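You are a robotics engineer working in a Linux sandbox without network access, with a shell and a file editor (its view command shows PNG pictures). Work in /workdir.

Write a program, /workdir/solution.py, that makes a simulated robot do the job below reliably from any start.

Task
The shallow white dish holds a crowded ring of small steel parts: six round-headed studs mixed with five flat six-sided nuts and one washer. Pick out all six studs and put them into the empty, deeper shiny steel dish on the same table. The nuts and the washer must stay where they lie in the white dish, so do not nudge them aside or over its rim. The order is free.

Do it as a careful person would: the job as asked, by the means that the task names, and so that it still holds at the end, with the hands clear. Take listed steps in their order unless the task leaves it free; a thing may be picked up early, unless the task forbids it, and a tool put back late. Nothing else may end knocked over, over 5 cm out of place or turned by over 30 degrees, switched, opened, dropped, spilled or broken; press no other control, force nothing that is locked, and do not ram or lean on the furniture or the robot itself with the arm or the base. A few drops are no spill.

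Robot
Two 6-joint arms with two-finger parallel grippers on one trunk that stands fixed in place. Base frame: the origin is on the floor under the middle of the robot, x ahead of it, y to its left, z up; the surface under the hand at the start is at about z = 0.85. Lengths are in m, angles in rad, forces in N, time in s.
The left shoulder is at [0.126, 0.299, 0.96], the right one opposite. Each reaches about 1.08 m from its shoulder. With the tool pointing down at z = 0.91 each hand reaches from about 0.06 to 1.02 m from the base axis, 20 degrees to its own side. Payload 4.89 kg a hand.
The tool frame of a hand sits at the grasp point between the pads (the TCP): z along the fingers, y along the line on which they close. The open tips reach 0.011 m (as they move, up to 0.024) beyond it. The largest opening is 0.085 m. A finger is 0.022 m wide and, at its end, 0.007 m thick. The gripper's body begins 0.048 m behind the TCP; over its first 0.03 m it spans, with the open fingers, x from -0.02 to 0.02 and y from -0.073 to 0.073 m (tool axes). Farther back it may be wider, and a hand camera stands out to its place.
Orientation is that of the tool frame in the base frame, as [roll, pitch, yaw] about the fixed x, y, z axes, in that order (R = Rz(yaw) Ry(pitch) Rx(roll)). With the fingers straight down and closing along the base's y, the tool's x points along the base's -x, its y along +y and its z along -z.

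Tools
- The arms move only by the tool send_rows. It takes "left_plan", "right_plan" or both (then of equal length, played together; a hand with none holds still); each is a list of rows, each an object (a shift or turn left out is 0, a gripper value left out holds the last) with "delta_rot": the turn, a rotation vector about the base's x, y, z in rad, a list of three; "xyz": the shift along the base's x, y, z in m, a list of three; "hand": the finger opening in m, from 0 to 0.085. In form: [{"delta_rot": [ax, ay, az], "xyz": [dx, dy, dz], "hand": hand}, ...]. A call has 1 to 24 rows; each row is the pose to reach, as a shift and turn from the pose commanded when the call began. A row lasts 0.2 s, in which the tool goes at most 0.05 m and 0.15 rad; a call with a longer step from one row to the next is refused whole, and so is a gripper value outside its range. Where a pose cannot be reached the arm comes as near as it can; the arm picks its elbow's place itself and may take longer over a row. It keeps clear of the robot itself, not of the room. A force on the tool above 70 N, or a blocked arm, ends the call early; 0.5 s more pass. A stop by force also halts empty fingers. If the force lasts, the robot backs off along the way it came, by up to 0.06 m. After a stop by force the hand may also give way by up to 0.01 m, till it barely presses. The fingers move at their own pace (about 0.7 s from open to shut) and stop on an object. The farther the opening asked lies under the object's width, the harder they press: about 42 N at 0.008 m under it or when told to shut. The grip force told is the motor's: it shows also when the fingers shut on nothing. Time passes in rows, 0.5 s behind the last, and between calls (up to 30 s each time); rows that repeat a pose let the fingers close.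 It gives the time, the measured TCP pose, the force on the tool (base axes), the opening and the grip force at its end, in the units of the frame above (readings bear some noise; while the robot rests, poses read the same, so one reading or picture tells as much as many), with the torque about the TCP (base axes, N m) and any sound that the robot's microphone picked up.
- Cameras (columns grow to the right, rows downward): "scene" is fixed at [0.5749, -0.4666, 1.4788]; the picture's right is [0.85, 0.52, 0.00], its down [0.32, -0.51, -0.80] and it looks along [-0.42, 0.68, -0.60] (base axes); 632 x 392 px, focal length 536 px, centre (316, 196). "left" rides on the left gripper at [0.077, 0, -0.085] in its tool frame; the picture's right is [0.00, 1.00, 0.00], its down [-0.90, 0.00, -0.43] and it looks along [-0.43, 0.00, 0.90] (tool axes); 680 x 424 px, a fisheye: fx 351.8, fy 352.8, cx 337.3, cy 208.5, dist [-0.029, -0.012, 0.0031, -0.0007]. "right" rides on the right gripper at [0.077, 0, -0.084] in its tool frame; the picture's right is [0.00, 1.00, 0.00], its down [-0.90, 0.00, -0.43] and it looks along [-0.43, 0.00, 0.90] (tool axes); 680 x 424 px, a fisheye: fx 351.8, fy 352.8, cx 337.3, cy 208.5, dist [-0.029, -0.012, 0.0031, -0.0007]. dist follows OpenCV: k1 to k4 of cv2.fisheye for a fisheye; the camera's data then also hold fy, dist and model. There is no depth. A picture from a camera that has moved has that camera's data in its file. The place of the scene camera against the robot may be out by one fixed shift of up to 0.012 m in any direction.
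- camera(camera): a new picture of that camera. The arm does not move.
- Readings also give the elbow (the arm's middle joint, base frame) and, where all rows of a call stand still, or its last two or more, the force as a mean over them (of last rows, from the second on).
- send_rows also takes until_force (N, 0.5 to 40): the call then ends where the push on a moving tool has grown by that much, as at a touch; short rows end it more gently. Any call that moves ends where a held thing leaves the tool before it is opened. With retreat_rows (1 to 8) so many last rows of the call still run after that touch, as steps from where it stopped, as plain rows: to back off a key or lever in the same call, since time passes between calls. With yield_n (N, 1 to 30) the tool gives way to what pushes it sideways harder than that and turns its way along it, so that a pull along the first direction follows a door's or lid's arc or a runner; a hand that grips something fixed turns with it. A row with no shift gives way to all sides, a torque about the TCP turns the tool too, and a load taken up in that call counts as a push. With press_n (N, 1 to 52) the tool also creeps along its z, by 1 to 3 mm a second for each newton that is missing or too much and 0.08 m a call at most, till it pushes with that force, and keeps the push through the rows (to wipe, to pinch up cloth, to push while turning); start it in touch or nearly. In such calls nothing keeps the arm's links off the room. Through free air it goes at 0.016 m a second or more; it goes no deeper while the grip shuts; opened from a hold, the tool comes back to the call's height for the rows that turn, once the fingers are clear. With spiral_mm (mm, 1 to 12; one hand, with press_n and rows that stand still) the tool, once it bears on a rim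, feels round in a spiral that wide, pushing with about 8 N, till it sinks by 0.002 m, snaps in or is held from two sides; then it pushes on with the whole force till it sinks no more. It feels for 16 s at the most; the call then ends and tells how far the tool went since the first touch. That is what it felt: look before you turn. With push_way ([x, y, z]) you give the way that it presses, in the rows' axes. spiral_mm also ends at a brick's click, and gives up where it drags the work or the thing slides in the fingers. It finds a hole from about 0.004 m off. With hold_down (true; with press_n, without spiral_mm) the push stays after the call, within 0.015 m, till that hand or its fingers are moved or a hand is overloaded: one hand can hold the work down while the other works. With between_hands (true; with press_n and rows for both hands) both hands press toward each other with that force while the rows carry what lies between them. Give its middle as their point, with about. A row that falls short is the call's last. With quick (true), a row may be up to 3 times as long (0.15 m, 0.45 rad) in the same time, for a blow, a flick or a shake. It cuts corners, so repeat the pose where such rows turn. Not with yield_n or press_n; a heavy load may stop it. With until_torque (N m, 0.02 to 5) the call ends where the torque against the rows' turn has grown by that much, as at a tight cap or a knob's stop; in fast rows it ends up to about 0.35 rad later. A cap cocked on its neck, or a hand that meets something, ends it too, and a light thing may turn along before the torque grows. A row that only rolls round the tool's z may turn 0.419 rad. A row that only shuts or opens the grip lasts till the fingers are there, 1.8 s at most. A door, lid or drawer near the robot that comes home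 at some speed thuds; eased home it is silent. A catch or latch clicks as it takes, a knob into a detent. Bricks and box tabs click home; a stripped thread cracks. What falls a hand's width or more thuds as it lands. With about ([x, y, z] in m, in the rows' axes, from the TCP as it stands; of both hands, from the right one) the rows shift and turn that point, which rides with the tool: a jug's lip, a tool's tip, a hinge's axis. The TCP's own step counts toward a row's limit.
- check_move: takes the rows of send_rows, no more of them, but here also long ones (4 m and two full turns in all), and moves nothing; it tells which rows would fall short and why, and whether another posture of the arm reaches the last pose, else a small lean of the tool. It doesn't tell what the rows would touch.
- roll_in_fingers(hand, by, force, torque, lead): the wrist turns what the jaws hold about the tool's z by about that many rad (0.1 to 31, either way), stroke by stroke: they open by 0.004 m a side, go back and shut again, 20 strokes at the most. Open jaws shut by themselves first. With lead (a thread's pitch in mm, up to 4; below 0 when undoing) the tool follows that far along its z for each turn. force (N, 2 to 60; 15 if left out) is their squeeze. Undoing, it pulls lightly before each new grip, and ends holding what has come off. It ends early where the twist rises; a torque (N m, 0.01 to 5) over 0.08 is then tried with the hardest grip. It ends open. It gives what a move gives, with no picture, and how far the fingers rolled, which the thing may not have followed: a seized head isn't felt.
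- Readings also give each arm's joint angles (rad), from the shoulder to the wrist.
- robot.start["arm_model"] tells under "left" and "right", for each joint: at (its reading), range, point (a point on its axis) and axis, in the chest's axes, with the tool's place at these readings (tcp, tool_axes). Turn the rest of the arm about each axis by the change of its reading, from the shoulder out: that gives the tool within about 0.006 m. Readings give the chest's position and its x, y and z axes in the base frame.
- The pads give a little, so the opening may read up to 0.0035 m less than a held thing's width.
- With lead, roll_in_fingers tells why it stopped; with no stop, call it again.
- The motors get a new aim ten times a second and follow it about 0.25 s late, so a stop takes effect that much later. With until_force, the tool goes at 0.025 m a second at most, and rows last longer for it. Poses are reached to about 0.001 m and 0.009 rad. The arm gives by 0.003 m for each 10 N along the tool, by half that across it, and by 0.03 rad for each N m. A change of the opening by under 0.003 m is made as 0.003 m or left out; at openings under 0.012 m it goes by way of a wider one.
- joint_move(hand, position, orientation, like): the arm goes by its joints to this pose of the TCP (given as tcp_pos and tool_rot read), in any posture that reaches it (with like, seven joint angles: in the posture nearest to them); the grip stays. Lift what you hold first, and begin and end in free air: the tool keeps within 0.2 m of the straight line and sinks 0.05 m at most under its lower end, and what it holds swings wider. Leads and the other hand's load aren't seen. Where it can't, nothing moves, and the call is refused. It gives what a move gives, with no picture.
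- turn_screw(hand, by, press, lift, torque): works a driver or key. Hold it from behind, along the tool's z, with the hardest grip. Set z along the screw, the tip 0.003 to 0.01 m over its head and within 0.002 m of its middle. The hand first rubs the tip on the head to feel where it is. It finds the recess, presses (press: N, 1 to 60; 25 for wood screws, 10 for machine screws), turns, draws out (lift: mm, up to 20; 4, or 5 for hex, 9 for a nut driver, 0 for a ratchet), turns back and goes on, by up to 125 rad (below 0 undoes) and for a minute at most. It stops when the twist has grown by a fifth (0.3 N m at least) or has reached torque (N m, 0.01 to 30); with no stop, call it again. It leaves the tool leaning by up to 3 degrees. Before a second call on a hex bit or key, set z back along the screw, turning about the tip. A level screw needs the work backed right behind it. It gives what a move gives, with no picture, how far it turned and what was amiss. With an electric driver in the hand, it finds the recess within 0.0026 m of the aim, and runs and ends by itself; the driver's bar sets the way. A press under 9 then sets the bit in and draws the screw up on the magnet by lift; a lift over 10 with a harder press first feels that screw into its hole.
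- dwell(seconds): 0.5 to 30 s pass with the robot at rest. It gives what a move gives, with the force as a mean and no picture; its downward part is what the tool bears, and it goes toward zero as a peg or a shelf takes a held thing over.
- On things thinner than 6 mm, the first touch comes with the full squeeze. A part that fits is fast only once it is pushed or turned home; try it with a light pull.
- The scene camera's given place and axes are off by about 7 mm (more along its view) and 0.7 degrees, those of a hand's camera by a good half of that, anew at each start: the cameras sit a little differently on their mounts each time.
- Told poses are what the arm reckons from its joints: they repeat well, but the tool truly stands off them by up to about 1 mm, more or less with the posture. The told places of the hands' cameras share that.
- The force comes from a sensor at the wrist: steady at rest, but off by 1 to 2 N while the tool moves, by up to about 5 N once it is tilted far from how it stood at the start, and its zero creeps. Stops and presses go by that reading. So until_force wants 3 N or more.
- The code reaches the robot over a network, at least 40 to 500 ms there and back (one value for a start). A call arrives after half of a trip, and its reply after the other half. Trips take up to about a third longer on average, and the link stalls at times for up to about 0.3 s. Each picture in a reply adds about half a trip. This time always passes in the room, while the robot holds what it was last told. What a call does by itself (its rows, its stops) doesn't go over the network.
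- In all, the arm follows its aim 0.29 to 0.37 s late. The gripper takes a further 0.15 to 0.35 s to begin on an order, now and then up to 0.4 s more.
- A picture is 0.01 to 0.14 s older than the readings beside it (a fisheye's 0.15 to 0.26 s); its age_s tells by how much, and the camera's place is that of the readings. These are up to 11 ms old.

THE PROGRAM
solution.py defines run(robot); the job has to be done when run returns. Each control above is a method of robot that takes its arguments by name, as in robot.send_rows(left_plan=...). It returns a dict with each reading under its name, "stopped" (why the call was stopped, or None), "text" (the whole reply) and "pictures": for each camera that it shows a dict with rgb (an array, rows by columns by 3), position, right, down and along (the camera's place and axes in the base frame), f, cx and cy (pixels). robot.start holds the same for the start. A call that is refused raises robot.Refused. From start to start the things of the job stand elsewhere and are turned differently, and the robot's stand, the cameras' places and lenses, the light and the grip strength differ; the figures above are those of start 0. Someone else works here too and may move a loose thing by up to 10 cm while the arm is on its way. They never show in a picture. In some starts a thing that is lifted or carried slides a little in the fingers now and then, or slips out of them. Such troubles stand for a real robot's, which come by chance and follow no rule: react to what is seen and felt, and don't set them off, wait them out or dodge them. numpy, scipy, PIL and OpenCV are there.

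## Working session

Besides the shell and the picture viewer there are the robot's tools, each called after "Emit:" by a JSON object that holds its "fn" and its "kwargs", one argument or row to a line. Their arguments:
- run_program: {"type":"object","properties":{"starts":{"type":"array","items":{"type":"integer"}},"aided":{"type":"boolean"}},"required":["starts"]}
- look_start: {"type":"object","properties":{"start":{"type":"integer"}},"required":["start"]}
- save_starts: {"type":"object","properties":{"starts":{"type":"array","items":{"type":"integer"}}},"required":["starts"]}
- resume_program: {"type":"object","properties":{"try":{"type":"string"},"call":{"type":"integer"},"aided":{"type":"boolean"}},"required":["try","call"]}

Start 0 reads:
time: 0.0
left_tcp_pos: [0.4816, 0.4981, 1.1793]
left_tool_rot: [-3.142, -0.003, -3.141]
left_wrist_force: [0.0, 0.0, 0.0]
left_moment: [0.0, 0.0, 0.0]
left_opening: 0.0851
left_grasp_force: 0.1
left_joint angles: [-0.501, -0.192, 0.0, 1.649, 1.454, 1.573, -0.499]
left_elbow: [-0.008, 0.375, 1.377]
right_tcp_pos: [0.3845, 0.0523, 1.1874]
right_tool_rot: [-3.141, 0.0, -3.141]
right_wrist_force: [0.0, 0.0, 0.0]
right_moment: [0.0, 0.0, 0.0]
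right_opening: 0.0851
right_grasp_force: 0.1
right_joint angles: [0.733, 0.161, 0.0, 1.281, 1.443, 1.571, 0.733]
right_elbow: [0.106, -0.3692, 1.379]
chest position: [0.0, -0.0, 0.96]
chest axes: [[1.0, -0.0002, 0.0], [0.0002, 1.0, 0.0], [0.0, 0.0, 1.0]]
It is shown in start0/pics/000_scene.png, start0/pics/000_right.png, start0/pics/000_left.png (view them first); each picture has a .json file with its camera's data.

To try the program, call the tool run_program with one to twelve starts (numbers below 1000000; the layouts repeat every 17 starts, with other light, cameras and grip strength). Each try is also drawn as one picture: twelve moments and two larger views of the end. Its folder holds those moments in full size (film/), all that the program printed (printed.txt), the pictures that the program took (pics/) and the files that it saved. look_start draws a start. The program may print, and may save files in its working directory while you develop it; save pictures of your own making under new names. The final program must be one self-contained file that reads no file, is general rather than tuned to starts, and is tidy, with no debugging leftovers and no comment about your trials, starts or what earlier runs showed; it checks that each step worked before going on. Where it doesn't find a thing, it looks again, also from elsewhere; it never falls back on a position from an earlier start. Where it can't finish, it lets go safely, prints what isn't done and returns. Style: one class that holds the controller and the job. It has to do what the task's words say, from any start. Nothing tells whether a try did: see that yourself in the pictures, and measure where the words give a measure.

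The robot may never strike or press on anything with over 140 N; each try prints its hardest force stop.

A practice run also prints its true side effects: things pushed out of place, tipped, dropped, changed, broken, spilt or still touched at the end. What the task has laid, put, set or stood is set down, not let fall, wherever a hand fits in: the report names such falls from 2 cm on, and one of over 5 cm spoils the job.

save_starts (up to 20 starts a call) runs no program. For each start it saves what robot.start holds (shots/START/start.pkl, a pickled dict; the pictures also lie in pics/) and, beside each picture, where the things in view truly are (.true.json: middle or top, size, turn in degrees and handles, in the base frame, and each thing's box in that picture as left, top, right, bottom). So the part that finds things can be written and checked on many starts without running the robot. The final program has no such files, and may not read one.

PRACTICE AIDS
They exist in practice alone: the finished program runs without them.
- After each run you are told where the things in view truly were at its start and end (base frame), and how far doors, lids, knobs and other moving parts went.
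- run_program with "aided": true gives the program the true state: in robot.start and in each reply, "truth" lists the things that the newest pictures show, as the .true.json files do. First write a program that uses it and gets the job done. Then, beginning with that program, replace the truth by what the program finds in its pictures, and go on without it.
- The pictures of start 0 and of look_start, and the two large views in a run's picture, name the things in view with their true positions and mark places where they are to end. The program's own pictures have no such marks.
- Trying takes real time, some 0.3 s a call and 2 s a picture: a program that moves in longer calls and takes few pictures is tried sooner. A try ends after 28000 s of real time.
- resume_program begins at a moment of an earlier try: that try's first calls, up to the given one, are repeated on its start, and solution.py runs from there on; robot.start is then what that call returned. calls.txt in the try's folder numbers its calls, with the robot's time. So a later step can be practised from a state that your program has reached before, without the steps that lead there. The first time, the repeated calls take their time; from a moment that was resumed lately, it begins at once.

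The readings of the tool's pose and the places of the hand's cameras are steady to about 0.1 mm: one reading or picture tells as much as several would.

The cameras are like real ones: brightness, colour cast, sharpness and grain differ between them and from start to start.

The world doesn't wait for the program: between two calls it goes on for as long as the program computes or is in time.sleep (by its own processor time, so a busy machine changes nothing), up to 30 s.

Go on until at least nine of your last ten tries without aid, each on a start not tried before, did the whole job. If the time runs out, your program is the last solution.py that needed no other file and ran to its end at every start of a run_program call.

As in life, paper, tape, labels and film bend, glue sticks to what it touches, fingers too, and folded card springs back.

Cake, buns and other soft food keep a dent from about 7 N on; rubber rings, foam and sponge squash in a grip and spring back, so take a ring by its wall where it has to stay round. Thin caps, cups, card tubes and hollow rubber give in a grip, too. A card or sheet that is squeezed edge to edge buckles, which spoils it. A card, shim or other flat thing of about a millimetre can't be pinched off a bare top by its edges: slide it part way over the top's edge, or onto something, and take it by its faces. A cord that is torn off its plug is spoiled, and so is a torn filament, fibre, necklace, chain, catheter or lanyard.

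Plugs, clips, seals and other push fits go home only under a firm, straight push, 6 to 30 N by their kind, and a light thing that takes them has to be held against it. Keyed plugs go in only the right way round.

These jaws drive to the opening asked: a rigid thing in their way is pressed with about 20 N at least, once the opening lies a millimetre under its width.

```bash
cd /workdir; ls -laR . | head -50; cat start0/pics/*.json; nproc; free -g; python3 -c "import cv2, scipy, numpy; print(cv2.__version__, scipy.__version__, numpy.__version__)"; pip list 2>/dev/null
```

```text
.:
total 16
drwxr-xr-x  4 agent agent 4096 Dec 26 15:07 .
drwxr-xr-x 22 root  root  4096 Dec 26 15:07 ..
drwxr-xr-x  2 agent agent 4096 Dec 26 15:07 pics
drwxr-xr-x  3 agent agent 4096 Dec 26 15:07 start0

./pics:
total 8
drwxr-xr-x 2 agent agent 4096 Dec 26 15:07 .
drwxr-xr-x 4 agent agent 4096 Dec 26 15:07 ..

./start0:
total 12
drwxr-xr-x 3 agent agent 4096 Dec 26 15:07 .
drwxr-xr-x 4 agent agent 4096 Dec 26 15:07 ..
drwxr-xr-x 2 agent agent 4096 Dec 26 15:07 pics

./start0/pics:
total 1208
drwxr-xr-x 2 agent agent   4096 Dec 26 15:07 .
drwxr-xr-x 3 agent agent   4096 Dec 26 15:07 ..
-rw-r--r-- 1 agent agent    267 Jan  1  1970 000_left.json
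-rw-r--r-- 1 agent agent 362239 Jan  1  1970 000_left.png
-rw-r--r-- 1 agent agent    270 Jan  1  1970 000_right.json
-rw-r--r-- 1 agent agent 480973 Jan  1  1970 000_right.png
-rw-r--r-- 1 agent agent    198 Jan  1  1970 000_scene.json
-rw-r--r-- 1 agent agent 368135 Jan  1  1970 000_scene.png
{"position": [0.4054, 0.4977, 1.2643], "right": [-0.0007, 1.0, 0.0017], "down": [0.904, -0.0, 0.4274], "along": [0.4274, 0.0019, -0.904], "f": 351.8, "cx": 337.3, "cy": 208.5, "fy": 352.8, "dist": [-0.029, -0.012, 0.0031, -0.0007], "model": "fisheye", "age_s": 0.201}{"position": [0.3076, 0.0522, 1.2721], "right": [0.0007, 1.0, 0.0015], "down": [0.9027, -0.0012, 0.4301], "along": [0.4301, 0.001, -0.9027], "f": 351.8, "cx": 337.3, "cy": 208.5, "fy": 352.8, "dist": [-0.029, -0.012, 0.0031, -0.0007], "model": "fisheye", "age_s": 0.242}{"position": [0.5749, -0.4666, 1.4788], "right": [0.8527, 0.5225, 0.0], "down": [0.3151, -0.5142, -0.7977], "along": [-0.4168, 0.6801, -0.6031], "f": 536.5, "cx": 316.0, "cy": 196.0, "age_s": 0.105}2
               total        used        free      shared  buff/cache   available
Mem:               3           0           3           0           0           3
Swap:              0           0           0
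4.12.0 1.16.1 2.3.5
```

View /workdir/start0/pics/000_scene.png

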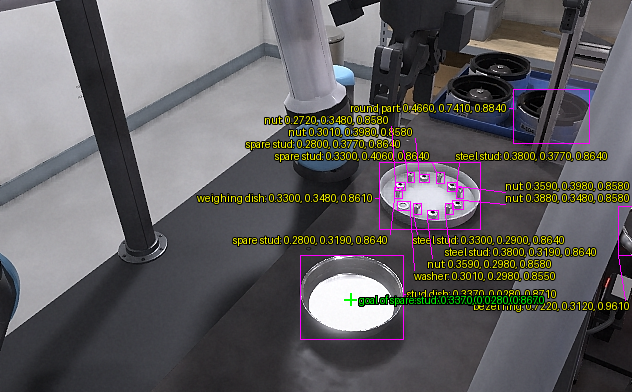

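View /workdir/start0/pics/000_right.png

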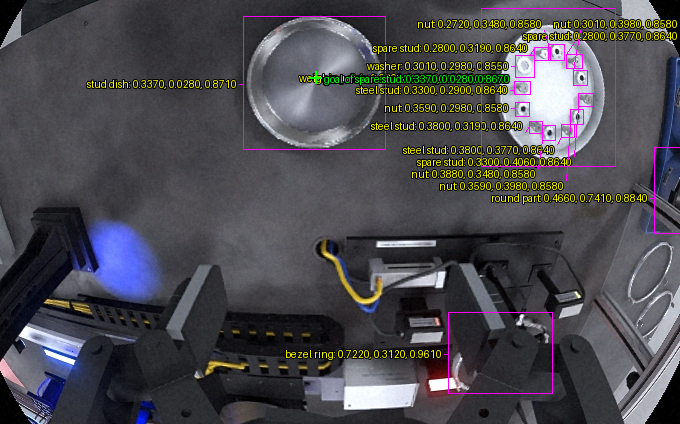

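View /workdir/start0/pics/000_left.png

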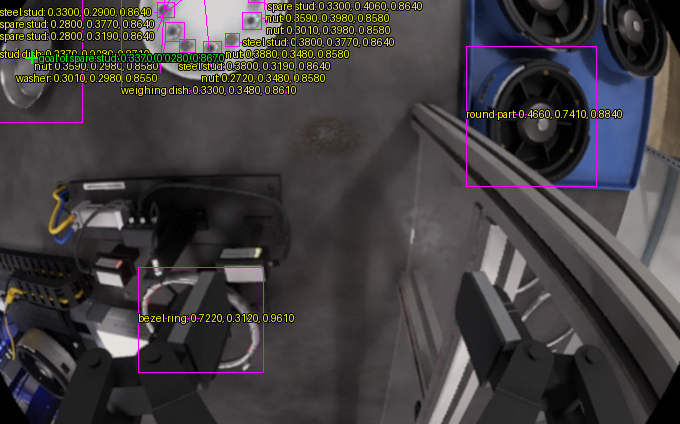

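Emit:
{"fn": "save_starts", "kwargs": {
  "starts": [0,1,2,3,4,5,6,7,8,9,10,11,12,13,14,15,16]
}}

```text
shots/0: start.pkl, pics/000_scene.true.json, pics/000_right.true.json, pics/000_left.true.json
shots/1: start.pkl, pics/000_scene.true.json, pics/000_right.true.json, pics/000_left.true.json
shots/2: start.pkl, pics/000_scene.true.json, pics/000_right.true.json, pics/000_left.true.json
shots/3: start.pkl, pics/000_scene.true.json, pics/000_right.true.json, pics/000_left.true.json
shots/4: start.pkl, pics/000_scene.true.json, pics/000_right.true.json, pics/000_left.true.json
shots/5: start.pkl, pics/000_scene.true.json, pics/000_right.true.json, pics/000_left.true.json
shots/6: start.pkl, pics/000_scene.true.json, pics/000_right.true.json, pics/000_left.true.json
shots/7: start.pkl, pics/000_scene.true.json, pics/000_right.true.json, pics/000_left.true.json
shots/8: start.pkl, pics/000_scene.true.json, pics/000_right.true.json, pics/000_left.true.json
shots/9: start.pkl, pics/000_scene.true.json, pics/000_right.true.json, pics/000_left.true.json
shots/10: start.pkl, pics/000_scene.true.json, pics/000_right.true.json, pics/000_left.true.json
shots/11: start.pkl, pics/000_scene.true.json, pics/000_right.true.json, pics/000_left.true.json
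shots/12: start.pkl, pics/000_scene.true.json, pics/000_right.true.json, pics/000_left.true.json
shots/13: start.pkl, pics/000_scene.true.json, pics/000_right.true.json, pics/000_left.true.json
shots/14: start.pkl, pics/000_scene.true.json, pics/000_right.true.json, pics/000_left.true.json
shots/15: start.pkl, pics/000_scene.true.json, pics/000_right.true.json, pics/000_left.true.json
shots/16: start.pkl, pics/000_scene.true.json, pics/000_right.true.json, pics/000_left.true.json
```

```bash
cd /workdir; ls shots/0/pics; cat shots/0/pics/000_scene.true.json; python3 -c "
import pickle
s=pickle.load(open('shots/0/start.pkl','rb'))
for k,v in s.items():
    if k=='pictures':
        for c,p in v.items(): print(c,{a:(b if a!='rgb' else b.shape) for a,b in p.items()})
    else: print(k,':',v)
"
```

```text
000_left.json
000_left.png
000_left.true.json
000_right.json
000_right.png
000_right.true.json
000_scene.json
000_scene.png
000_scene.true.json
{"time_s": 0.0, "things": [{"name": "steel stud", "centre": [0.33, 0.29, 0.864], "size": [0.014, 0.013, 0.02], "yaw": -90.0, "tilt": 0, "foot_top_z": [0.854, 0.873], "box": [413, 203, 421, 214]}, {"name": "stud dish", "centre": [0.337, 0.028, 0.871], "size": [0.15, 0.146, 0.042], "yaw": -81.0, "tilt": 0, "foot_top_z": [0.85, 0.892], "box": [300, 255, 403, 339]}, {"name": "steel stud", "centre": [0.38, 0.319, 0.864], "size": [0.014, 0.013, 0.02], "yaw": -90.0, "tilt": 0, "foot_top_z": [0.854, 0.873], "box": [445, 203, 453, 214]}, {"name": "steel stud", "centre": [0.38, 0.377, 0.864], "size": [0.014, 0.013, 0.02], "yaw": -90.0, "tilt": 0, "foot_top_z": [0.854, 0.873], "box": [456, 187, 463, 198]}, {"name": "spare stud", "centre": [0.33, 0.406, 0.864], "size": [0.014, 0.013, 0.02], "yaw": -90.0, "tilt": 0, "foot_top_z": [0.854, 0.873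], "box": [436, 172, 444, 183]}, {"name": "spare stud", "centre": [0.28, 0.377, 0.864], "size": [0.014, 0.013, 0.02], "yaw": -90.0, "tilt": 0, "foot_top_z": [0.854, 0.873], "box": [407, 172, 414, 182]}, {"name": "spare stud", "centre": [0.28, 0.319, 0.864], "size": [0.014, 0.013, 0.02], "yaw": -90.0, "tilt": 0, "foot_top_z": [0.854, 0.873], "box": [394, 187, 402, 198]}, {"name": "nut", "centre": [0.359, 0.298, 0.858], "size": [0.019, 0.016, 0.008], "yaw": -90.0, "tilt": 0, "foot_top_z": [0.854, 0.862], "box": [427, 210, 438, 219]}, {"name": "nut", "centre": [0.388, 0.348, 0.858], "size": [0.019, 0.016, 0.008], "yaw": -90.0, "tilt": 0, "foot_top_z": [0.854, 0.862], "box": [452, 200, 463, 209]}, {"name": "nut", "centre": [0.359, 0.398, 0.858], "size": [0.019, 0.016, 0.008], "yaw": -90.0, "tilt": 0, "foot_top_z": [0.854, 0.862], "box": [447, 182, 457, 191]}, {"name": "nut", "centre": [0.301, 0.398, 0.858], "size": [0.019, 0.016, 0.008], "yaw": -90.0, "tilt": 0, "foot_top_z": [0.854, 0.862], "box": [419, 174, 429, 182]}, {"name": "nut", "centre": [0.272, 0.348, 0.858], "size": [0.019, 0.016, 0.008], "yaw": -90.0, "tilt": 0, "foot_top_z": [0.854, 0.862], "box": [395, 182, 405, 190]}, {"name": "washer", "centre": [0.301, 0.298, 0.855], "size": [0.024, 0.024, 0.003], "yaw": -90.0, "tilt": 0, "foot_top_z": [0.854, 0.857], "box": [397, 201, 410, 210]}, {"name": "bezel ring", "centre": [0.722, 0.312, 0.961], "size": [0.171, 0.168, 0.03], "yaw": -90.0, "tilt": 0, "foot_top_z": [0.946, 0.976], "box": [618, 206, 632, 255]}, {"name": "round part", "centre": [0.466, 0.741, 0.884], "size": [0.157, 0.15, 0.06], "yaw": -160.0, "tilt": 0, "foot_top_z": [0.854, 0.914], "box": [513, 89, 589, 143]}, {"name": "weighing dish", "centre": [0.33, 0.348, 0.861], "size": [0.188, 0.183, 0.022], "yaw":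 -90.0, "tilt": 0, "foot_top_z": [0.85, 0.872], "box": [379, 162, 480, 229]}]}stopped : None
text : time: 0.0
left_tcp_pos: [0.4816, 0.4981, 1.1793]
left_tool_rot: [-3.142, -0.003, -3.141]
left_wrist_force: [0.0, 0.0, 0.0]
left_moment: [0.0, 0.0, 0.0]
left_opening: 0.0851
left_grasp_force: 0.1
left_joint angles: [-0.501, -0.192, 0.0, 1.649, 1.454, 1.573, -0.499]
left_elbow: [-0.008, 0.375, 1.377]
right_tcp_pos: [0.3845, 0.0523, 1.1874]
right_tool_rot: [-3.141, 0.0, -3.141]
right_wrist_force: [0.0, 0.0, 0.0]
right_moment: [0.0, 0.0, 0.0]
right_opening: 0.0851
right_grasp_force: 0.1
right_joint angles: [0.733, 0.161, 0.0, 1.281, 1.443, 1.571, 0.733]
right_elbow: [0.106, -0.3692, 1.379]
chest position: [0.0, -0.0, 0.96]
chest axes: [[1.0, -0.0002, 0.0], [0.0002, 1.0, 0.0], [0.0, 0.0, 1.0]]
time : 0.0
left_tcp_pos : [0.4816, 0.4981, 1.1793]
left_tool_rot : [-3.142, -0.003, -3.141]
left_wrist_force : [0.0, 0.0, 0.0]
left_moment : [0.0, 0.0, 0.0]
left_opening : 0.0851
left_grasp_force : 0.1
left_joint angles : [-0.501, -0.192, 0.0, 1.649, 1.454, 1.573, -0.499]
left_elbow : [-0.008, 0.375, 1.377]
right_tcp_pos : [0.3845, 0.0523, 1.1874]
right_tool_rot : [-3.141, 0.0, -3.141]
right_wrist_force : [0.0, 0.0, 0.0]
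right_moment : [0.0, 0.0, 0.0]
right_opening : 0.0851
right_grasp_force : 0.1
right_joint angles : [0.733, 0.161, 0.0, 1.281, 1.443, 1.571, 0.733]
right_elbow : [0.106, -0.3692, 1.379]
chest position : [0.0, -0.0, 0.96]
chest axes : [[1.0, -0.0002, 0.0], [0.0002, 1.0, 0.0], [0.0, 0.0, 1.0]]
scene {'position': array([ 0.5749, -0.4666,  1.4788]), 'right': array([0.8527, 0.5225, 0.    ]), 'down': array([ 0.3151, -0.5142, -0.7977]), 'along': array([-0.4168,  0.6801, -0.6031]), 'f': 536.5, 'cx': 316.0, 'cy': 196.0, 'age_s': 0.105, 'rgb': (392, 632, 3)}
right {'position': array([0.3076, 0.0522, 1.2721]), 'right': array([7.0e-04, 1.0e+00, 1.5e-03]), 'down': array([ 0.9027, -0.0012,  0.4301]), 'along': array([ 0.4301,  0.001 , -0.9027]), 'f': 351.8, 'cx': 337.3, 'cy': 208.5, 'fy': 352.8, 'dist': array([-0.029 , -0.012 ,  0.0031, -0.0007]), 'model': 'fisheye', 'age_s': 0.242, 'rgb': (424, 680, 3)}
left {'position': array([0.4054, 0.4977, 1.2643]), 'right': array([-7.0e-04,  1.0e+00,  1.7e-03]), 'down': array([ 0.904 , -0.    ,  0.4274]), 'along': array([ 0.4274,  0.0019, -0.904 ]), 'f': 351.8, 'cx': 337.3, 'cy': 208.5, 'fy': 352.8, 'dist': array([-0.029 , -0.012 ,  0.0031, -0.0007]), 'model': 'fisheye', 'age_s': 0.201, 'rgb': (424, 680, 3)}
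arm_model : {'left': {'at': [-0.50021, -0.19251, 0.0, 1.64916, 1.45386, 1.57254, -0.49934], 'range': [[-2.96706, 2.96706], [-1.65806, 1.95477], [0.0, 0.0], [0.03491, 2.86234], [-1.15192, 4.76475], [-2.96706, 2.96706], [-3.05433, 3.05433]], 'point': [[0.06, 0.42, 0.0], [0.1262, 0.2989, 0.0], [0.1262, 0.2989, 0.0], [-0.008, 0.3749, 0.4172], [0.3338, 0.5617, 0.4618], [0.3947, 0.4502, 0.4618], [0.4821, 0.4982, 0.3615]], 'axis': [[0.0, 0.0, -1.0], [-0.4796, 0.8775, 0.0], [0.0, 0.0, 0.0], [-0.4796, 0.8775, 0.0], [0.4796, -0.8775, 0.0], [0.8775, 0.4796, -0.0029], [0.0034, -0.0002, 1.0]], 'slides': [False, False, False, False, False, False, False], 'tcp': [0.4816, 0.4982, 0.2194], 'tool_axes': [[-1.0, -0.0009, 0.0034], [-0.0009, 1.0, 0.0002], [-0.0034, 0.0002, -1.0]]}, 'right': {'at': [0.73269, 0.16127, 0.0, 1.2816, 1.44321, 1.57045, 0.73304], 'range': [[-2.96706, 2.96706], [-1.65806, 1.95477], [0.0, 0.0], [0.03491, 2.86234], [-1.15192, 4.76475], [-2.96706, 2.96706], [-3.05433, 3.05433]], 'point': [[0.06, -0.42, 0.0], [-0.0323, -0.3174, 0.0], [-0.0323, -0.3174, 0.0], [0.1061, -0.3692, 0.4195], [0.3951, -0.1091, 0.4695], [0.3102, -0.0147, 0.4695], [0.3845, 0.0522, 0.3695]], 'axis': [[0.0, 0.0, 1.0], [-0.6688, 0.7434, 0.0], [0.0, 0.0, 0.0], [-0.6688, 0.7434, 0.0], [0.6688, -0.7434, 0.0], [-0.7434, -0.6688, -0.0002], [-0.0001, 0.0005, -1.0]], 'slides': [False, False, False, False, False, False, False], 'tcp': [0.3845, 0.0523, 0.2275], 'tool_axes': [[-1.0, 0.0005, 0.0001], [0.0005, 1.0, 0.0005], [-0.0001, 0.0005, -1.0]]}}
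```

```bash
cd /workdir; mkdir -p tmp; cat > tmp/m.py <<'E'
import pickle, json, numpy as np, cv2
for cam in ['scene','right','left']:
    ims=[]
    for i in range(17):
        s=pickle.load(open(f'shots/{i}/start.pkl','rb'))
        im=s['pictures'][cam]['rgb'][:,:,::-1].copy()
        im=cv2.resize(im,(474,294),interpolation=cv2.INTER_AREA)
        cv2.putText(im,str(i),(5,25),0,0.8,(0,255,255),2)
        ims.append(im)
    while len(ims)%4: ims.append(np.zeros_like(ims[0]))
    cv2.imwrite(f'tmp/all_{cam}.png',np.vstack([np.hstack(ims[j:j+4]) for j in range(0,len(ims),4)]))
for i in range(17):
    s=pickle.load(open(f'shots/{i}/start.pkl','rb'))
    T={}
    for cam in ['scene','right','left']:
        t=json.load(open(f'shots/{i}/pics/000_{cam}.true.json'))
        print(i,cam,len(t),end='; ')
    print()
    print(' L',s['left_tcp_pos'],s['left_tool_rot'],'R',s['right_tcp_pos'],s['right_tool_rot'])
    print(' scene',s['pictures']['scene']['position'],s['pictures']['scene']['along'],s['pictures']['scene']['f'])
E
python3 tmp/m.py
```

```text
0 scene 2; 0 right 2; 0 left 2; 
 L [0.4816, 0.4981, 1.1793] [-3.142, -0.003, -3.141] R [0.3845, 0.0523, 1.1874] [-3.141, 0.0, -3.141]
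 scene [ 0.5749 -0.4666  1.4788] [-0.4168  0.6801 -0.6031] 536.5
1 scene 2; 1 right 2; 1 left 2; 
 L [0.5743, 0.3821, 1.1144] [3.141, 0.0, 3.142] R [0.5416, -0.1435, 1.1124] [3.14, 0.0, 3.14]
 scene [0.8066 0.3245 1.7071] [-0.4826 -0.4351 -0.7601] 493.5
2 scene 2; 2 right 2; 2 left 2; 
 L [0.5231, 0.2004, 1.1058] [3.14, 0.005, 3.14] R [0.4839, -0.2832, 1.1273] [3.141, 0.0, -3.142]
 scene [ 1.0981 -0.3098  1.5125] [-0.8171  0.1774 -0.5486] 535.4
3 scene 2; 3 right 2; 3 left 2; 
 L [0.474, -0.0146, 1.1046] [3.142, 0.0, 3.14] R [0.5045, -0.5135, 1.1995] [3.141, 0.002, -3.141]
 scene [ 9.3520e-01 -1.2000e-03  1.4713e+00] [-0.7521 -0.3254 -0.5731] 538.5
4 scene 2; 4 right 2; 4 left 2; 
 L [0.4015, 0.4863, 1.111] [-3.141, 0.0, 3.14] R [0.4688, 0.0718, 1.1061] [3.142, 0.0, -3.141]
 scene [0.8533 0.0377 1.5677] [-0.6243  0.2539 -0.7388] 538.5
5 scene 2; 5 right 2; 5 left 2; 
 L [0.3982, 0.4706, 1.1807] [-3.14, 0.0, -3.141] R [0.3865, 0.0331, 1.1904] [-3.142, 0.0, 3.141]
 scene [1.0038 0.0282 1.4698] [-0.7824  0.1356 -0.6079] 538.5
6 scene 2; 6 right 2; 6 left 2; 
 L [0.4508, 0.3326, 1.1594] [-3.14, 0.0, -3.14] R [0.3881, -0.0199, 1.1829] [3.142, 0.002, 3.141]
 scene [ 0.4417 -0.5893  1.4196] [-0.1904  0.7877 -0.5858] 526.3
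7 scene 2; 7 right 2; 7 left 2; 
 L [0.5284, 0.1858, 1.1874] [3.141, -0.001, 3.142] R [0.4598, -0.321, 1.2008] [3.141, 0.0, 3.141]
 scene [0.2588 0.3875 1.7108] [ 0.0067 -0.6424 -0.7664] 472.0
8 scene 2; 8 right 2; 8 left 2; 
 L [0.5927, 0.2678, 1.1691] [-3.141, 0.0, 3.141] R [0.5201, -0.2083, 1.2129] [3.141, 0.0, -3.142]
 scene [0.9071 0.1275 1.7323] [-0.5477 -0.2576 -0.796 ] 538.5
9 scene 2; 9 right 2; 9 left 2; 
 L [0.5342, 0.171, 1.1125] [-3.141, 0.002, 3.142] R [0.4837, -0.2834, 1.1523] [3.141, 0.0, 3.142]
 scene [ 0.9178 -0.1235  1.6549] [-0.641   0.0209 -0.7672] 538.5
10 scene 2; 10 right 2; 10 left 2; 
 L [0.4742, 0.0011, 1.1452] [-3.14, 0.002, 3.141] R [0.5622, -0.5568, 1.135] [3.141, 0.002, -3.142]
 scene [0.8057 0.2257 1.4564] [-0.5953 -0.5872 -0.5484] 487.9
11 scene 2; 11 right 2; 11 left 2; 
 L [0.3732, 0.5792, 1.1933] [3.14, 0.0, -3.141] R [0.387, 0.0271, 1.2054] [-3.141, 0.0, 3.14]
 scene [0.8486 0.2518 1.7742] [-0.5817 -0.0585 -0.8113] 505.2
12 scene 2; 12 right 2; 12 left 2; 
 L [0.4722, 0.4638, 1.1305] [3.142, 0.0, -3.141] R [0.4714, -0.0502, 1.1117] [3.14, 0.0, 3.142]
 scene [ 9.0840e-01 -8.0000e-04  1.5002e+00] [-0.7003  0.2664 -0.6623] 533.2
13 scene 2; 13 right 2; 13 left 2; 
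 L [0.4711, 0.4514, 1.1672] [-3.141, 0.0, 3.142] R [0.4739, 0.0153, 1.127] [-3.141, 0.0, -3.141]
 scene [0.9932 0.1701 1.5576] [-0.7741 -0.048  -0.6312] 529.1
14 scene 2; 14 right 2; 14 left 2; 
 L [0.4972, 0.2592, 1.1485] [3.141, 0.0, -3.141] R [0.5522, -0.0945, 1.1191] [3.142, 0.0, -3.14]
 scene [0.9436 0.1721 1.4517] [-0.8054 -0.1672 -0.5687] 508.5
15 scene 2; 15 right 2; 15 left 2; 
 L [0.5389, 0.1541, 1.1785] [-3.14, 0.002, -3.141] R [0.5543, -0.3038, 1.1384] [3.142, -0.002, -3.14]
 scene [ 0.937  -0.0616  1.5997] [-0.6835 -0.0193 -0.7297] 538.5
16 scene 2; 16 right 2; 16 left 2; 
 L [0.4707, 0.0605, 1.1699] [-3.142, 0.0, -3.142] R [0.5467, -0.347, 1.1195] [3.14, 0.0, 3.138]
 scene [0.9398 0.0874 1.5292] [-0.6953 -0.3556 -0.6245] 526.6
```

View /workdir/tmp/all_scene.png

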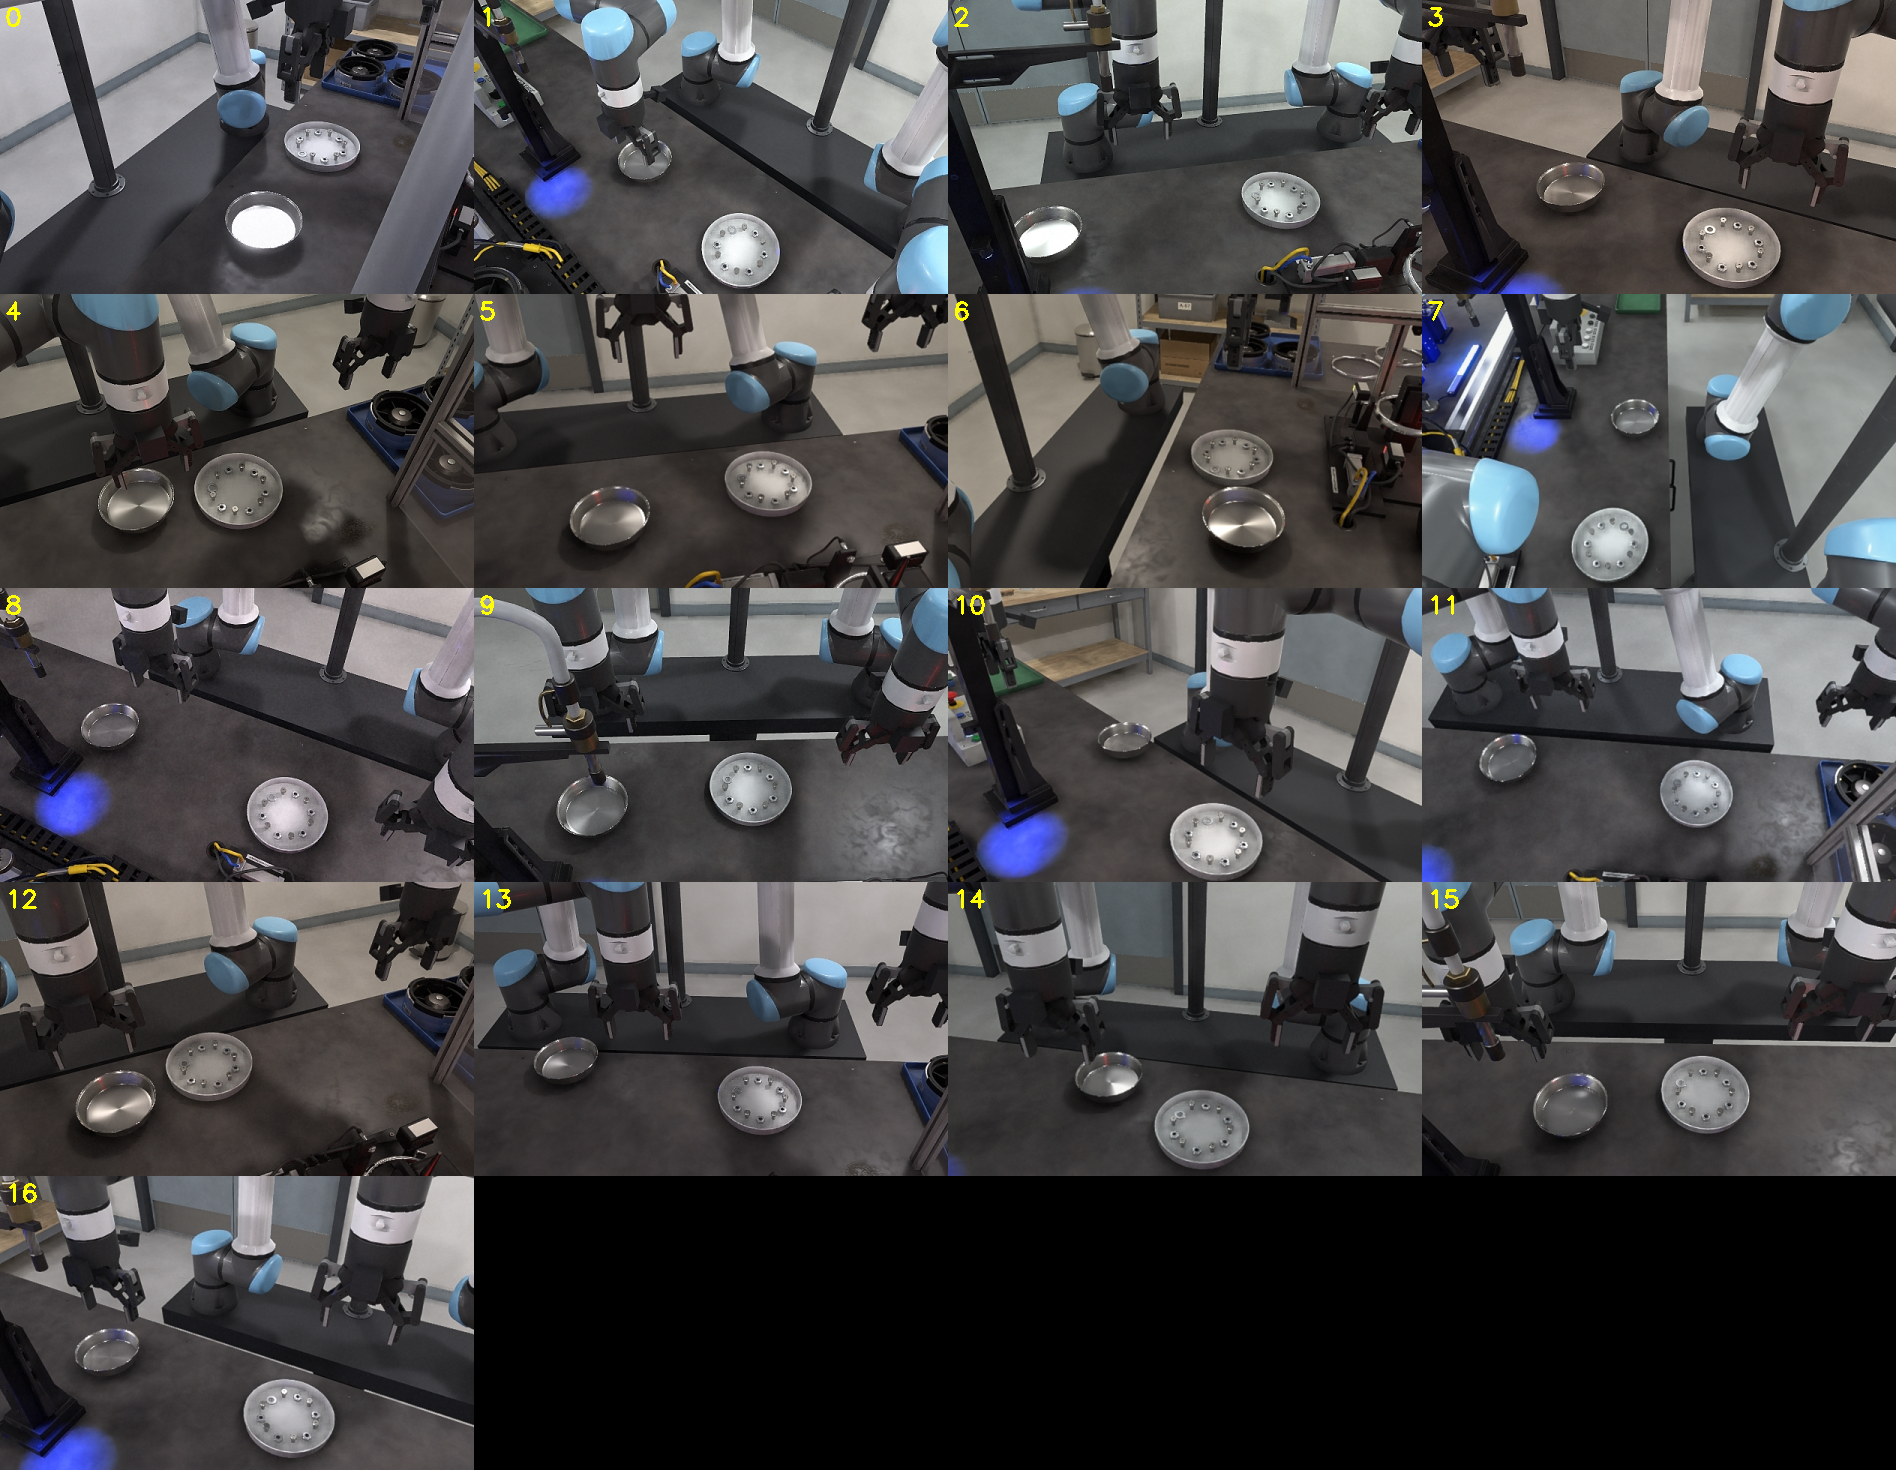

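View /workdir/tmp/all_right.png

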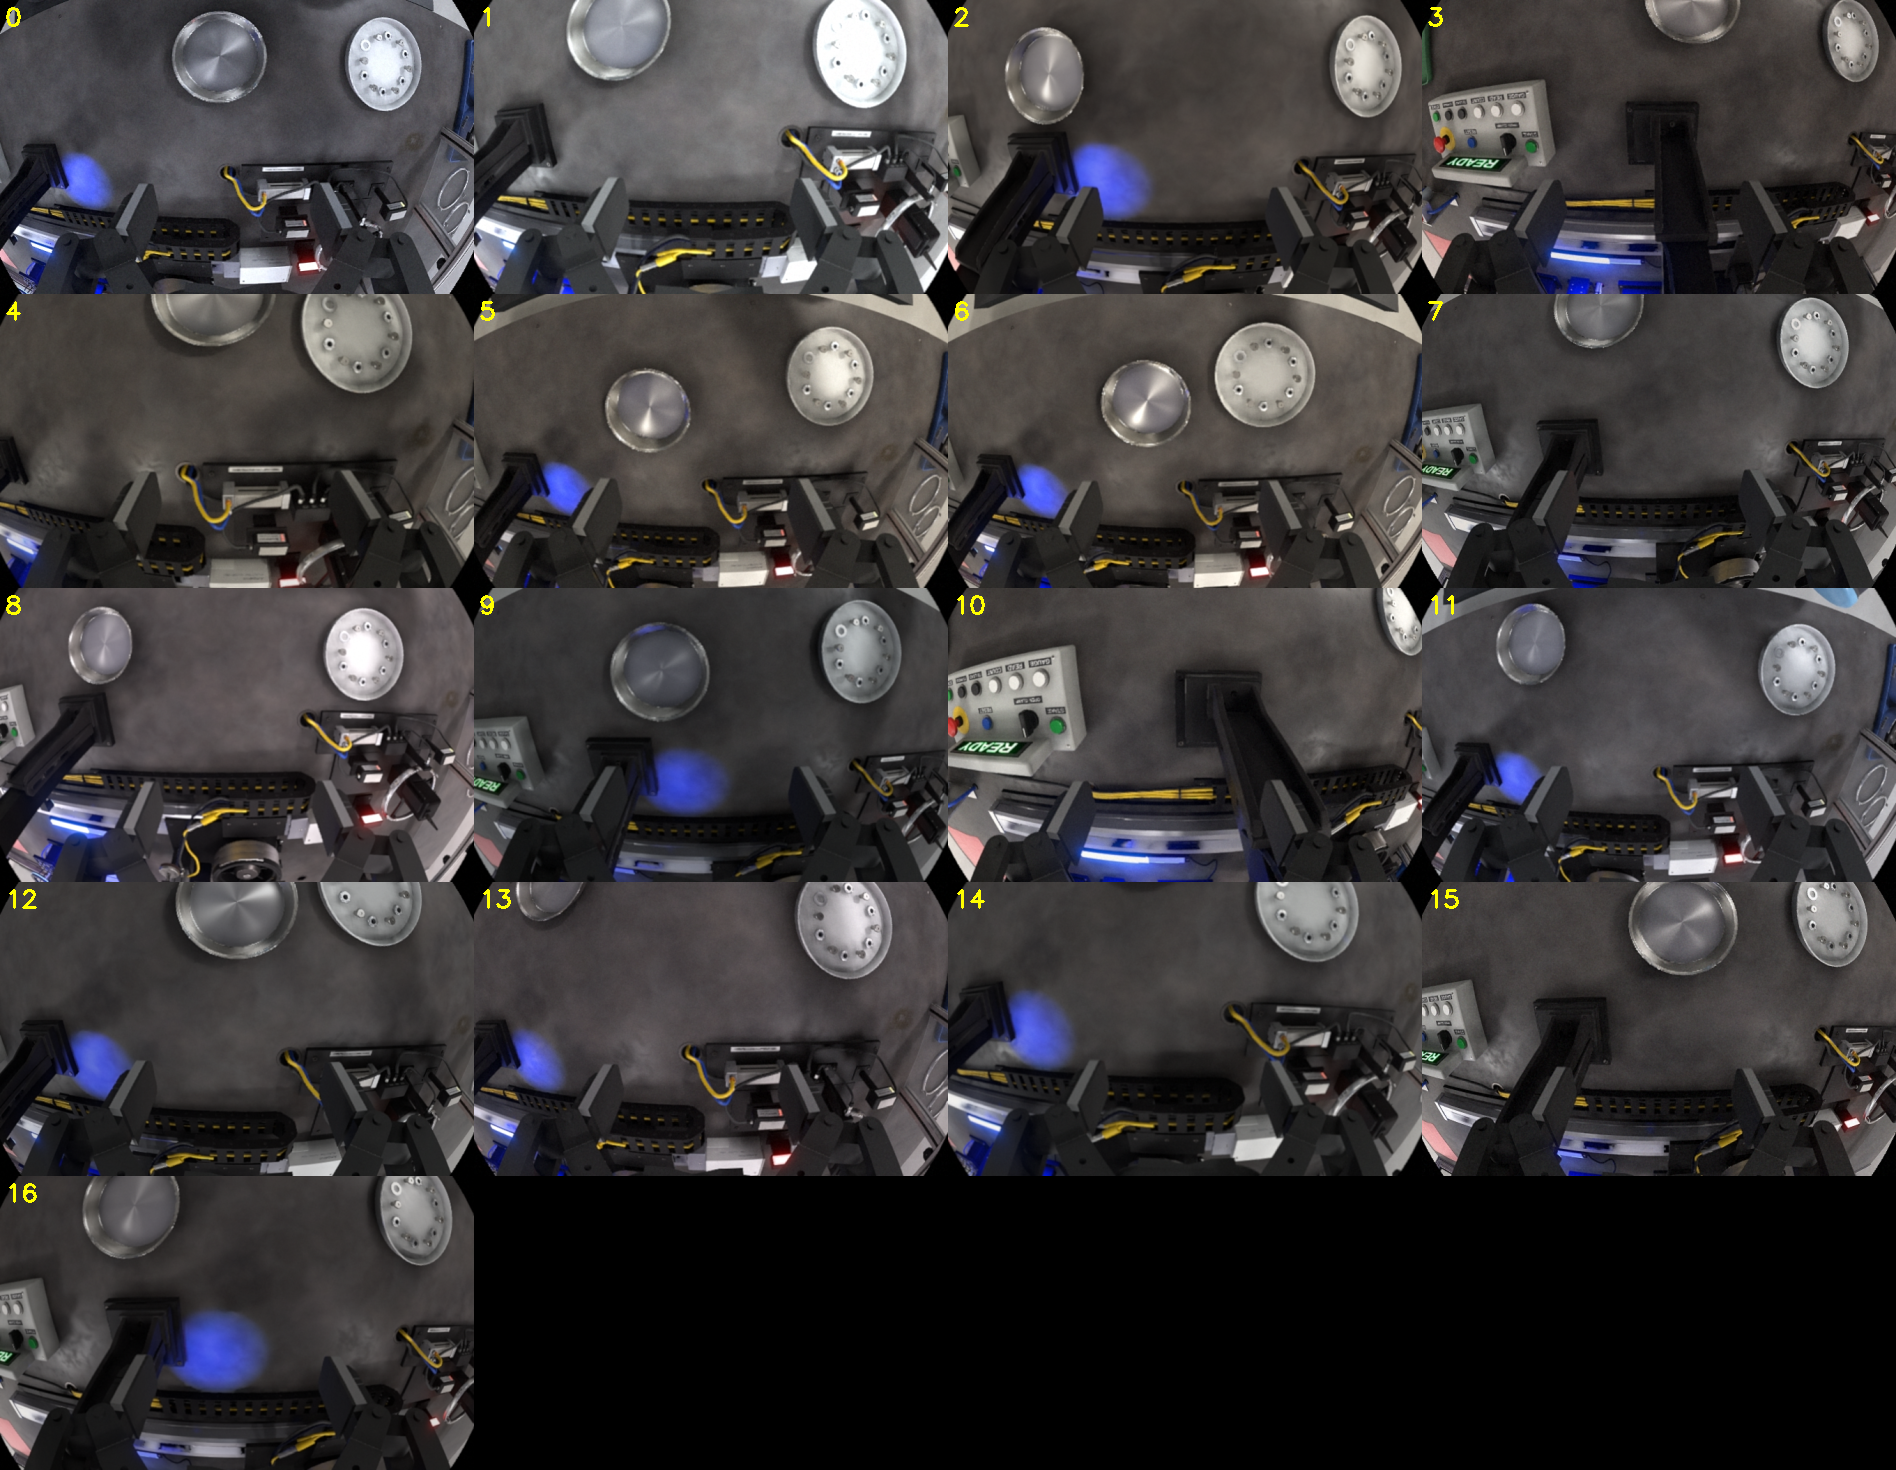

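```bash
cd /workdir; cat > tmp/t.py <<'E'
import pickle, json, numpy as np, cv2
for i in range(17):
    T={}
    for cam in ['scene','right','left']:
        t=json.load(open(f'shots/{i}/pics/000_{cam}.true.json'))
        for th in t['things']:
            T[(th['name'],tuple(th['centre']))]=th
    w=[t for t in T.values() if t['name']=='weighing dish'][0]
    print('---',i)
    parts=[]
    for t in T.values():
        if 'stud' in t['name'] and 'dish' not in t['name'] or t['name'] in('nut','washer'):
            d=np.array(t['centre'])-w['centre']
            parts.append((round(np.degrees(np.arctan2(d[1],d[0]))),t['name'].split()[-1][0],round(np.hypot(d[0],d[1])*1000),t['size'],t['tilt']))
        else: print('  ',t['name'],t['centre'],t['size'],t['foot_top_z'])
    parts.sort()
    print('  ',' '.join(f'{p[1]}{p[0]}/{p[2]}' for p in parts), {(p[1],tuple(p[3]),p[4]) for p in parts})
E
python3 tmp/t.py
```

```text
--- 0
   stud dish [0.337, 0.028, 0.871] [0.15, 0.146, 0.042] [0.85, 0.892]
   bezel ring [0.722, 0.312, 0.961] [0.171, 0.168, 0.03] [0.946, 0.976]
   round part [0.466, 0.741, 0.884] [0.157, 0.15, 0.06] [0.854, 0.914]
   weighing dish [0.33, 0.348, 0.861] [0.188, 0.183, 0.022] [0.85, 0.872]
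   s-150/58 w-120/58 s-90/58 n-60/58 s-30/58 n0/58 s30/58 n60/58 s90/58 n120/58 s150/58 n180/58 {('w', (0.024, 0.024, 0.003), 0), ('n', (0.019, 0.016, 0.008), 0), ('s', (0.014, 0.013, 0.02), 0)}Traceback (most recent call last):
  File "/workdir/tmp/t.py", line 8, in <module>
    w=[t for t in T.values() if t['name']=='weighing dish'][0]
      ~~~~~~~~~~~~~~~~~~~~~~~~~~~~~~~~~~~~~~~~~~~~~~~~~~~~~^^^
IndexError: list index out of range
```

```bash
cd /workdir; cat > tmp/t.py <<'E'
import pickle, json, numpy as np, cv2
for i in range(17):
    T={}
    for cam in ['scene','right','left']:
        t=json.load(open(f'shots/{i}/pics/000_{cam}.true.json'))
        for th in t['things']:
            T[(th['name'],tuple(th['centre']))]=th
    w=[t for t in T.values() if 0.18<t['size'][0]<0.2 and t['size'][2]<0.025][0]
    print('---',i)
    parts=[]
    for t in T.values():
        if t['size'][0]<0.03:
            d=np.array(t['centre'])-w['centre']
            parts.append((round(np.degrees(np.arctan2(d[1],d[0]))),t['name'].split()[-1][0],round(np.hypot(d[0],d[1])*1000),t['size'],t['tilt']))
        else: print('  ',t['name'],t['centre'],t['size'],t['foot_top_z'])
    parts.sort()
    print('  ',' '.join(f'{p[1]}{p[0]}/{p[2]}' for p in parts), {(p[1],tuple(p[3]),p[4]) for p in parts})
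E
python3 tmp/t.py
```

```text
--- 0
   stud dish [0.337, 0.028, 0.871] [0.15, 0.146, 0.042] [0.85, 0.892]
   bezel ring [0.722, 0.312, 0.961] [0.171, 0.168, 0.03] [0.946, 0.976]
   round part [0.466, 0.741, 0.884] [0.157, 0.15, 0.06] [0.854, 0.914]
   weighing dish [0.33, 0.348, 0.861] [0.188, 0.183, 0.022] [0.85, 0.872]
   s-150/58 w-120/58 s-90/58 n-60/58 s-30/58 n0/58 s30/58 n60/58 s90/58 n120/58 s150/58 n180/58 {('n', (0.019, 0.016, 0.008), 0), ('w', (0.024, 0.024, 0.003), 0), ('s', (0.014, 0.013, 0.02), 0)}Traceback (most recent call last):
  File "/workdir/tmp/t.py", line 8, in <module>
    w=[t for t in T.values() if 0.18<t['size'][0]<0.2 and t['size'][2]<0.025][0]
                                     ~^^^^^^^^
KeyError: 'size'
```

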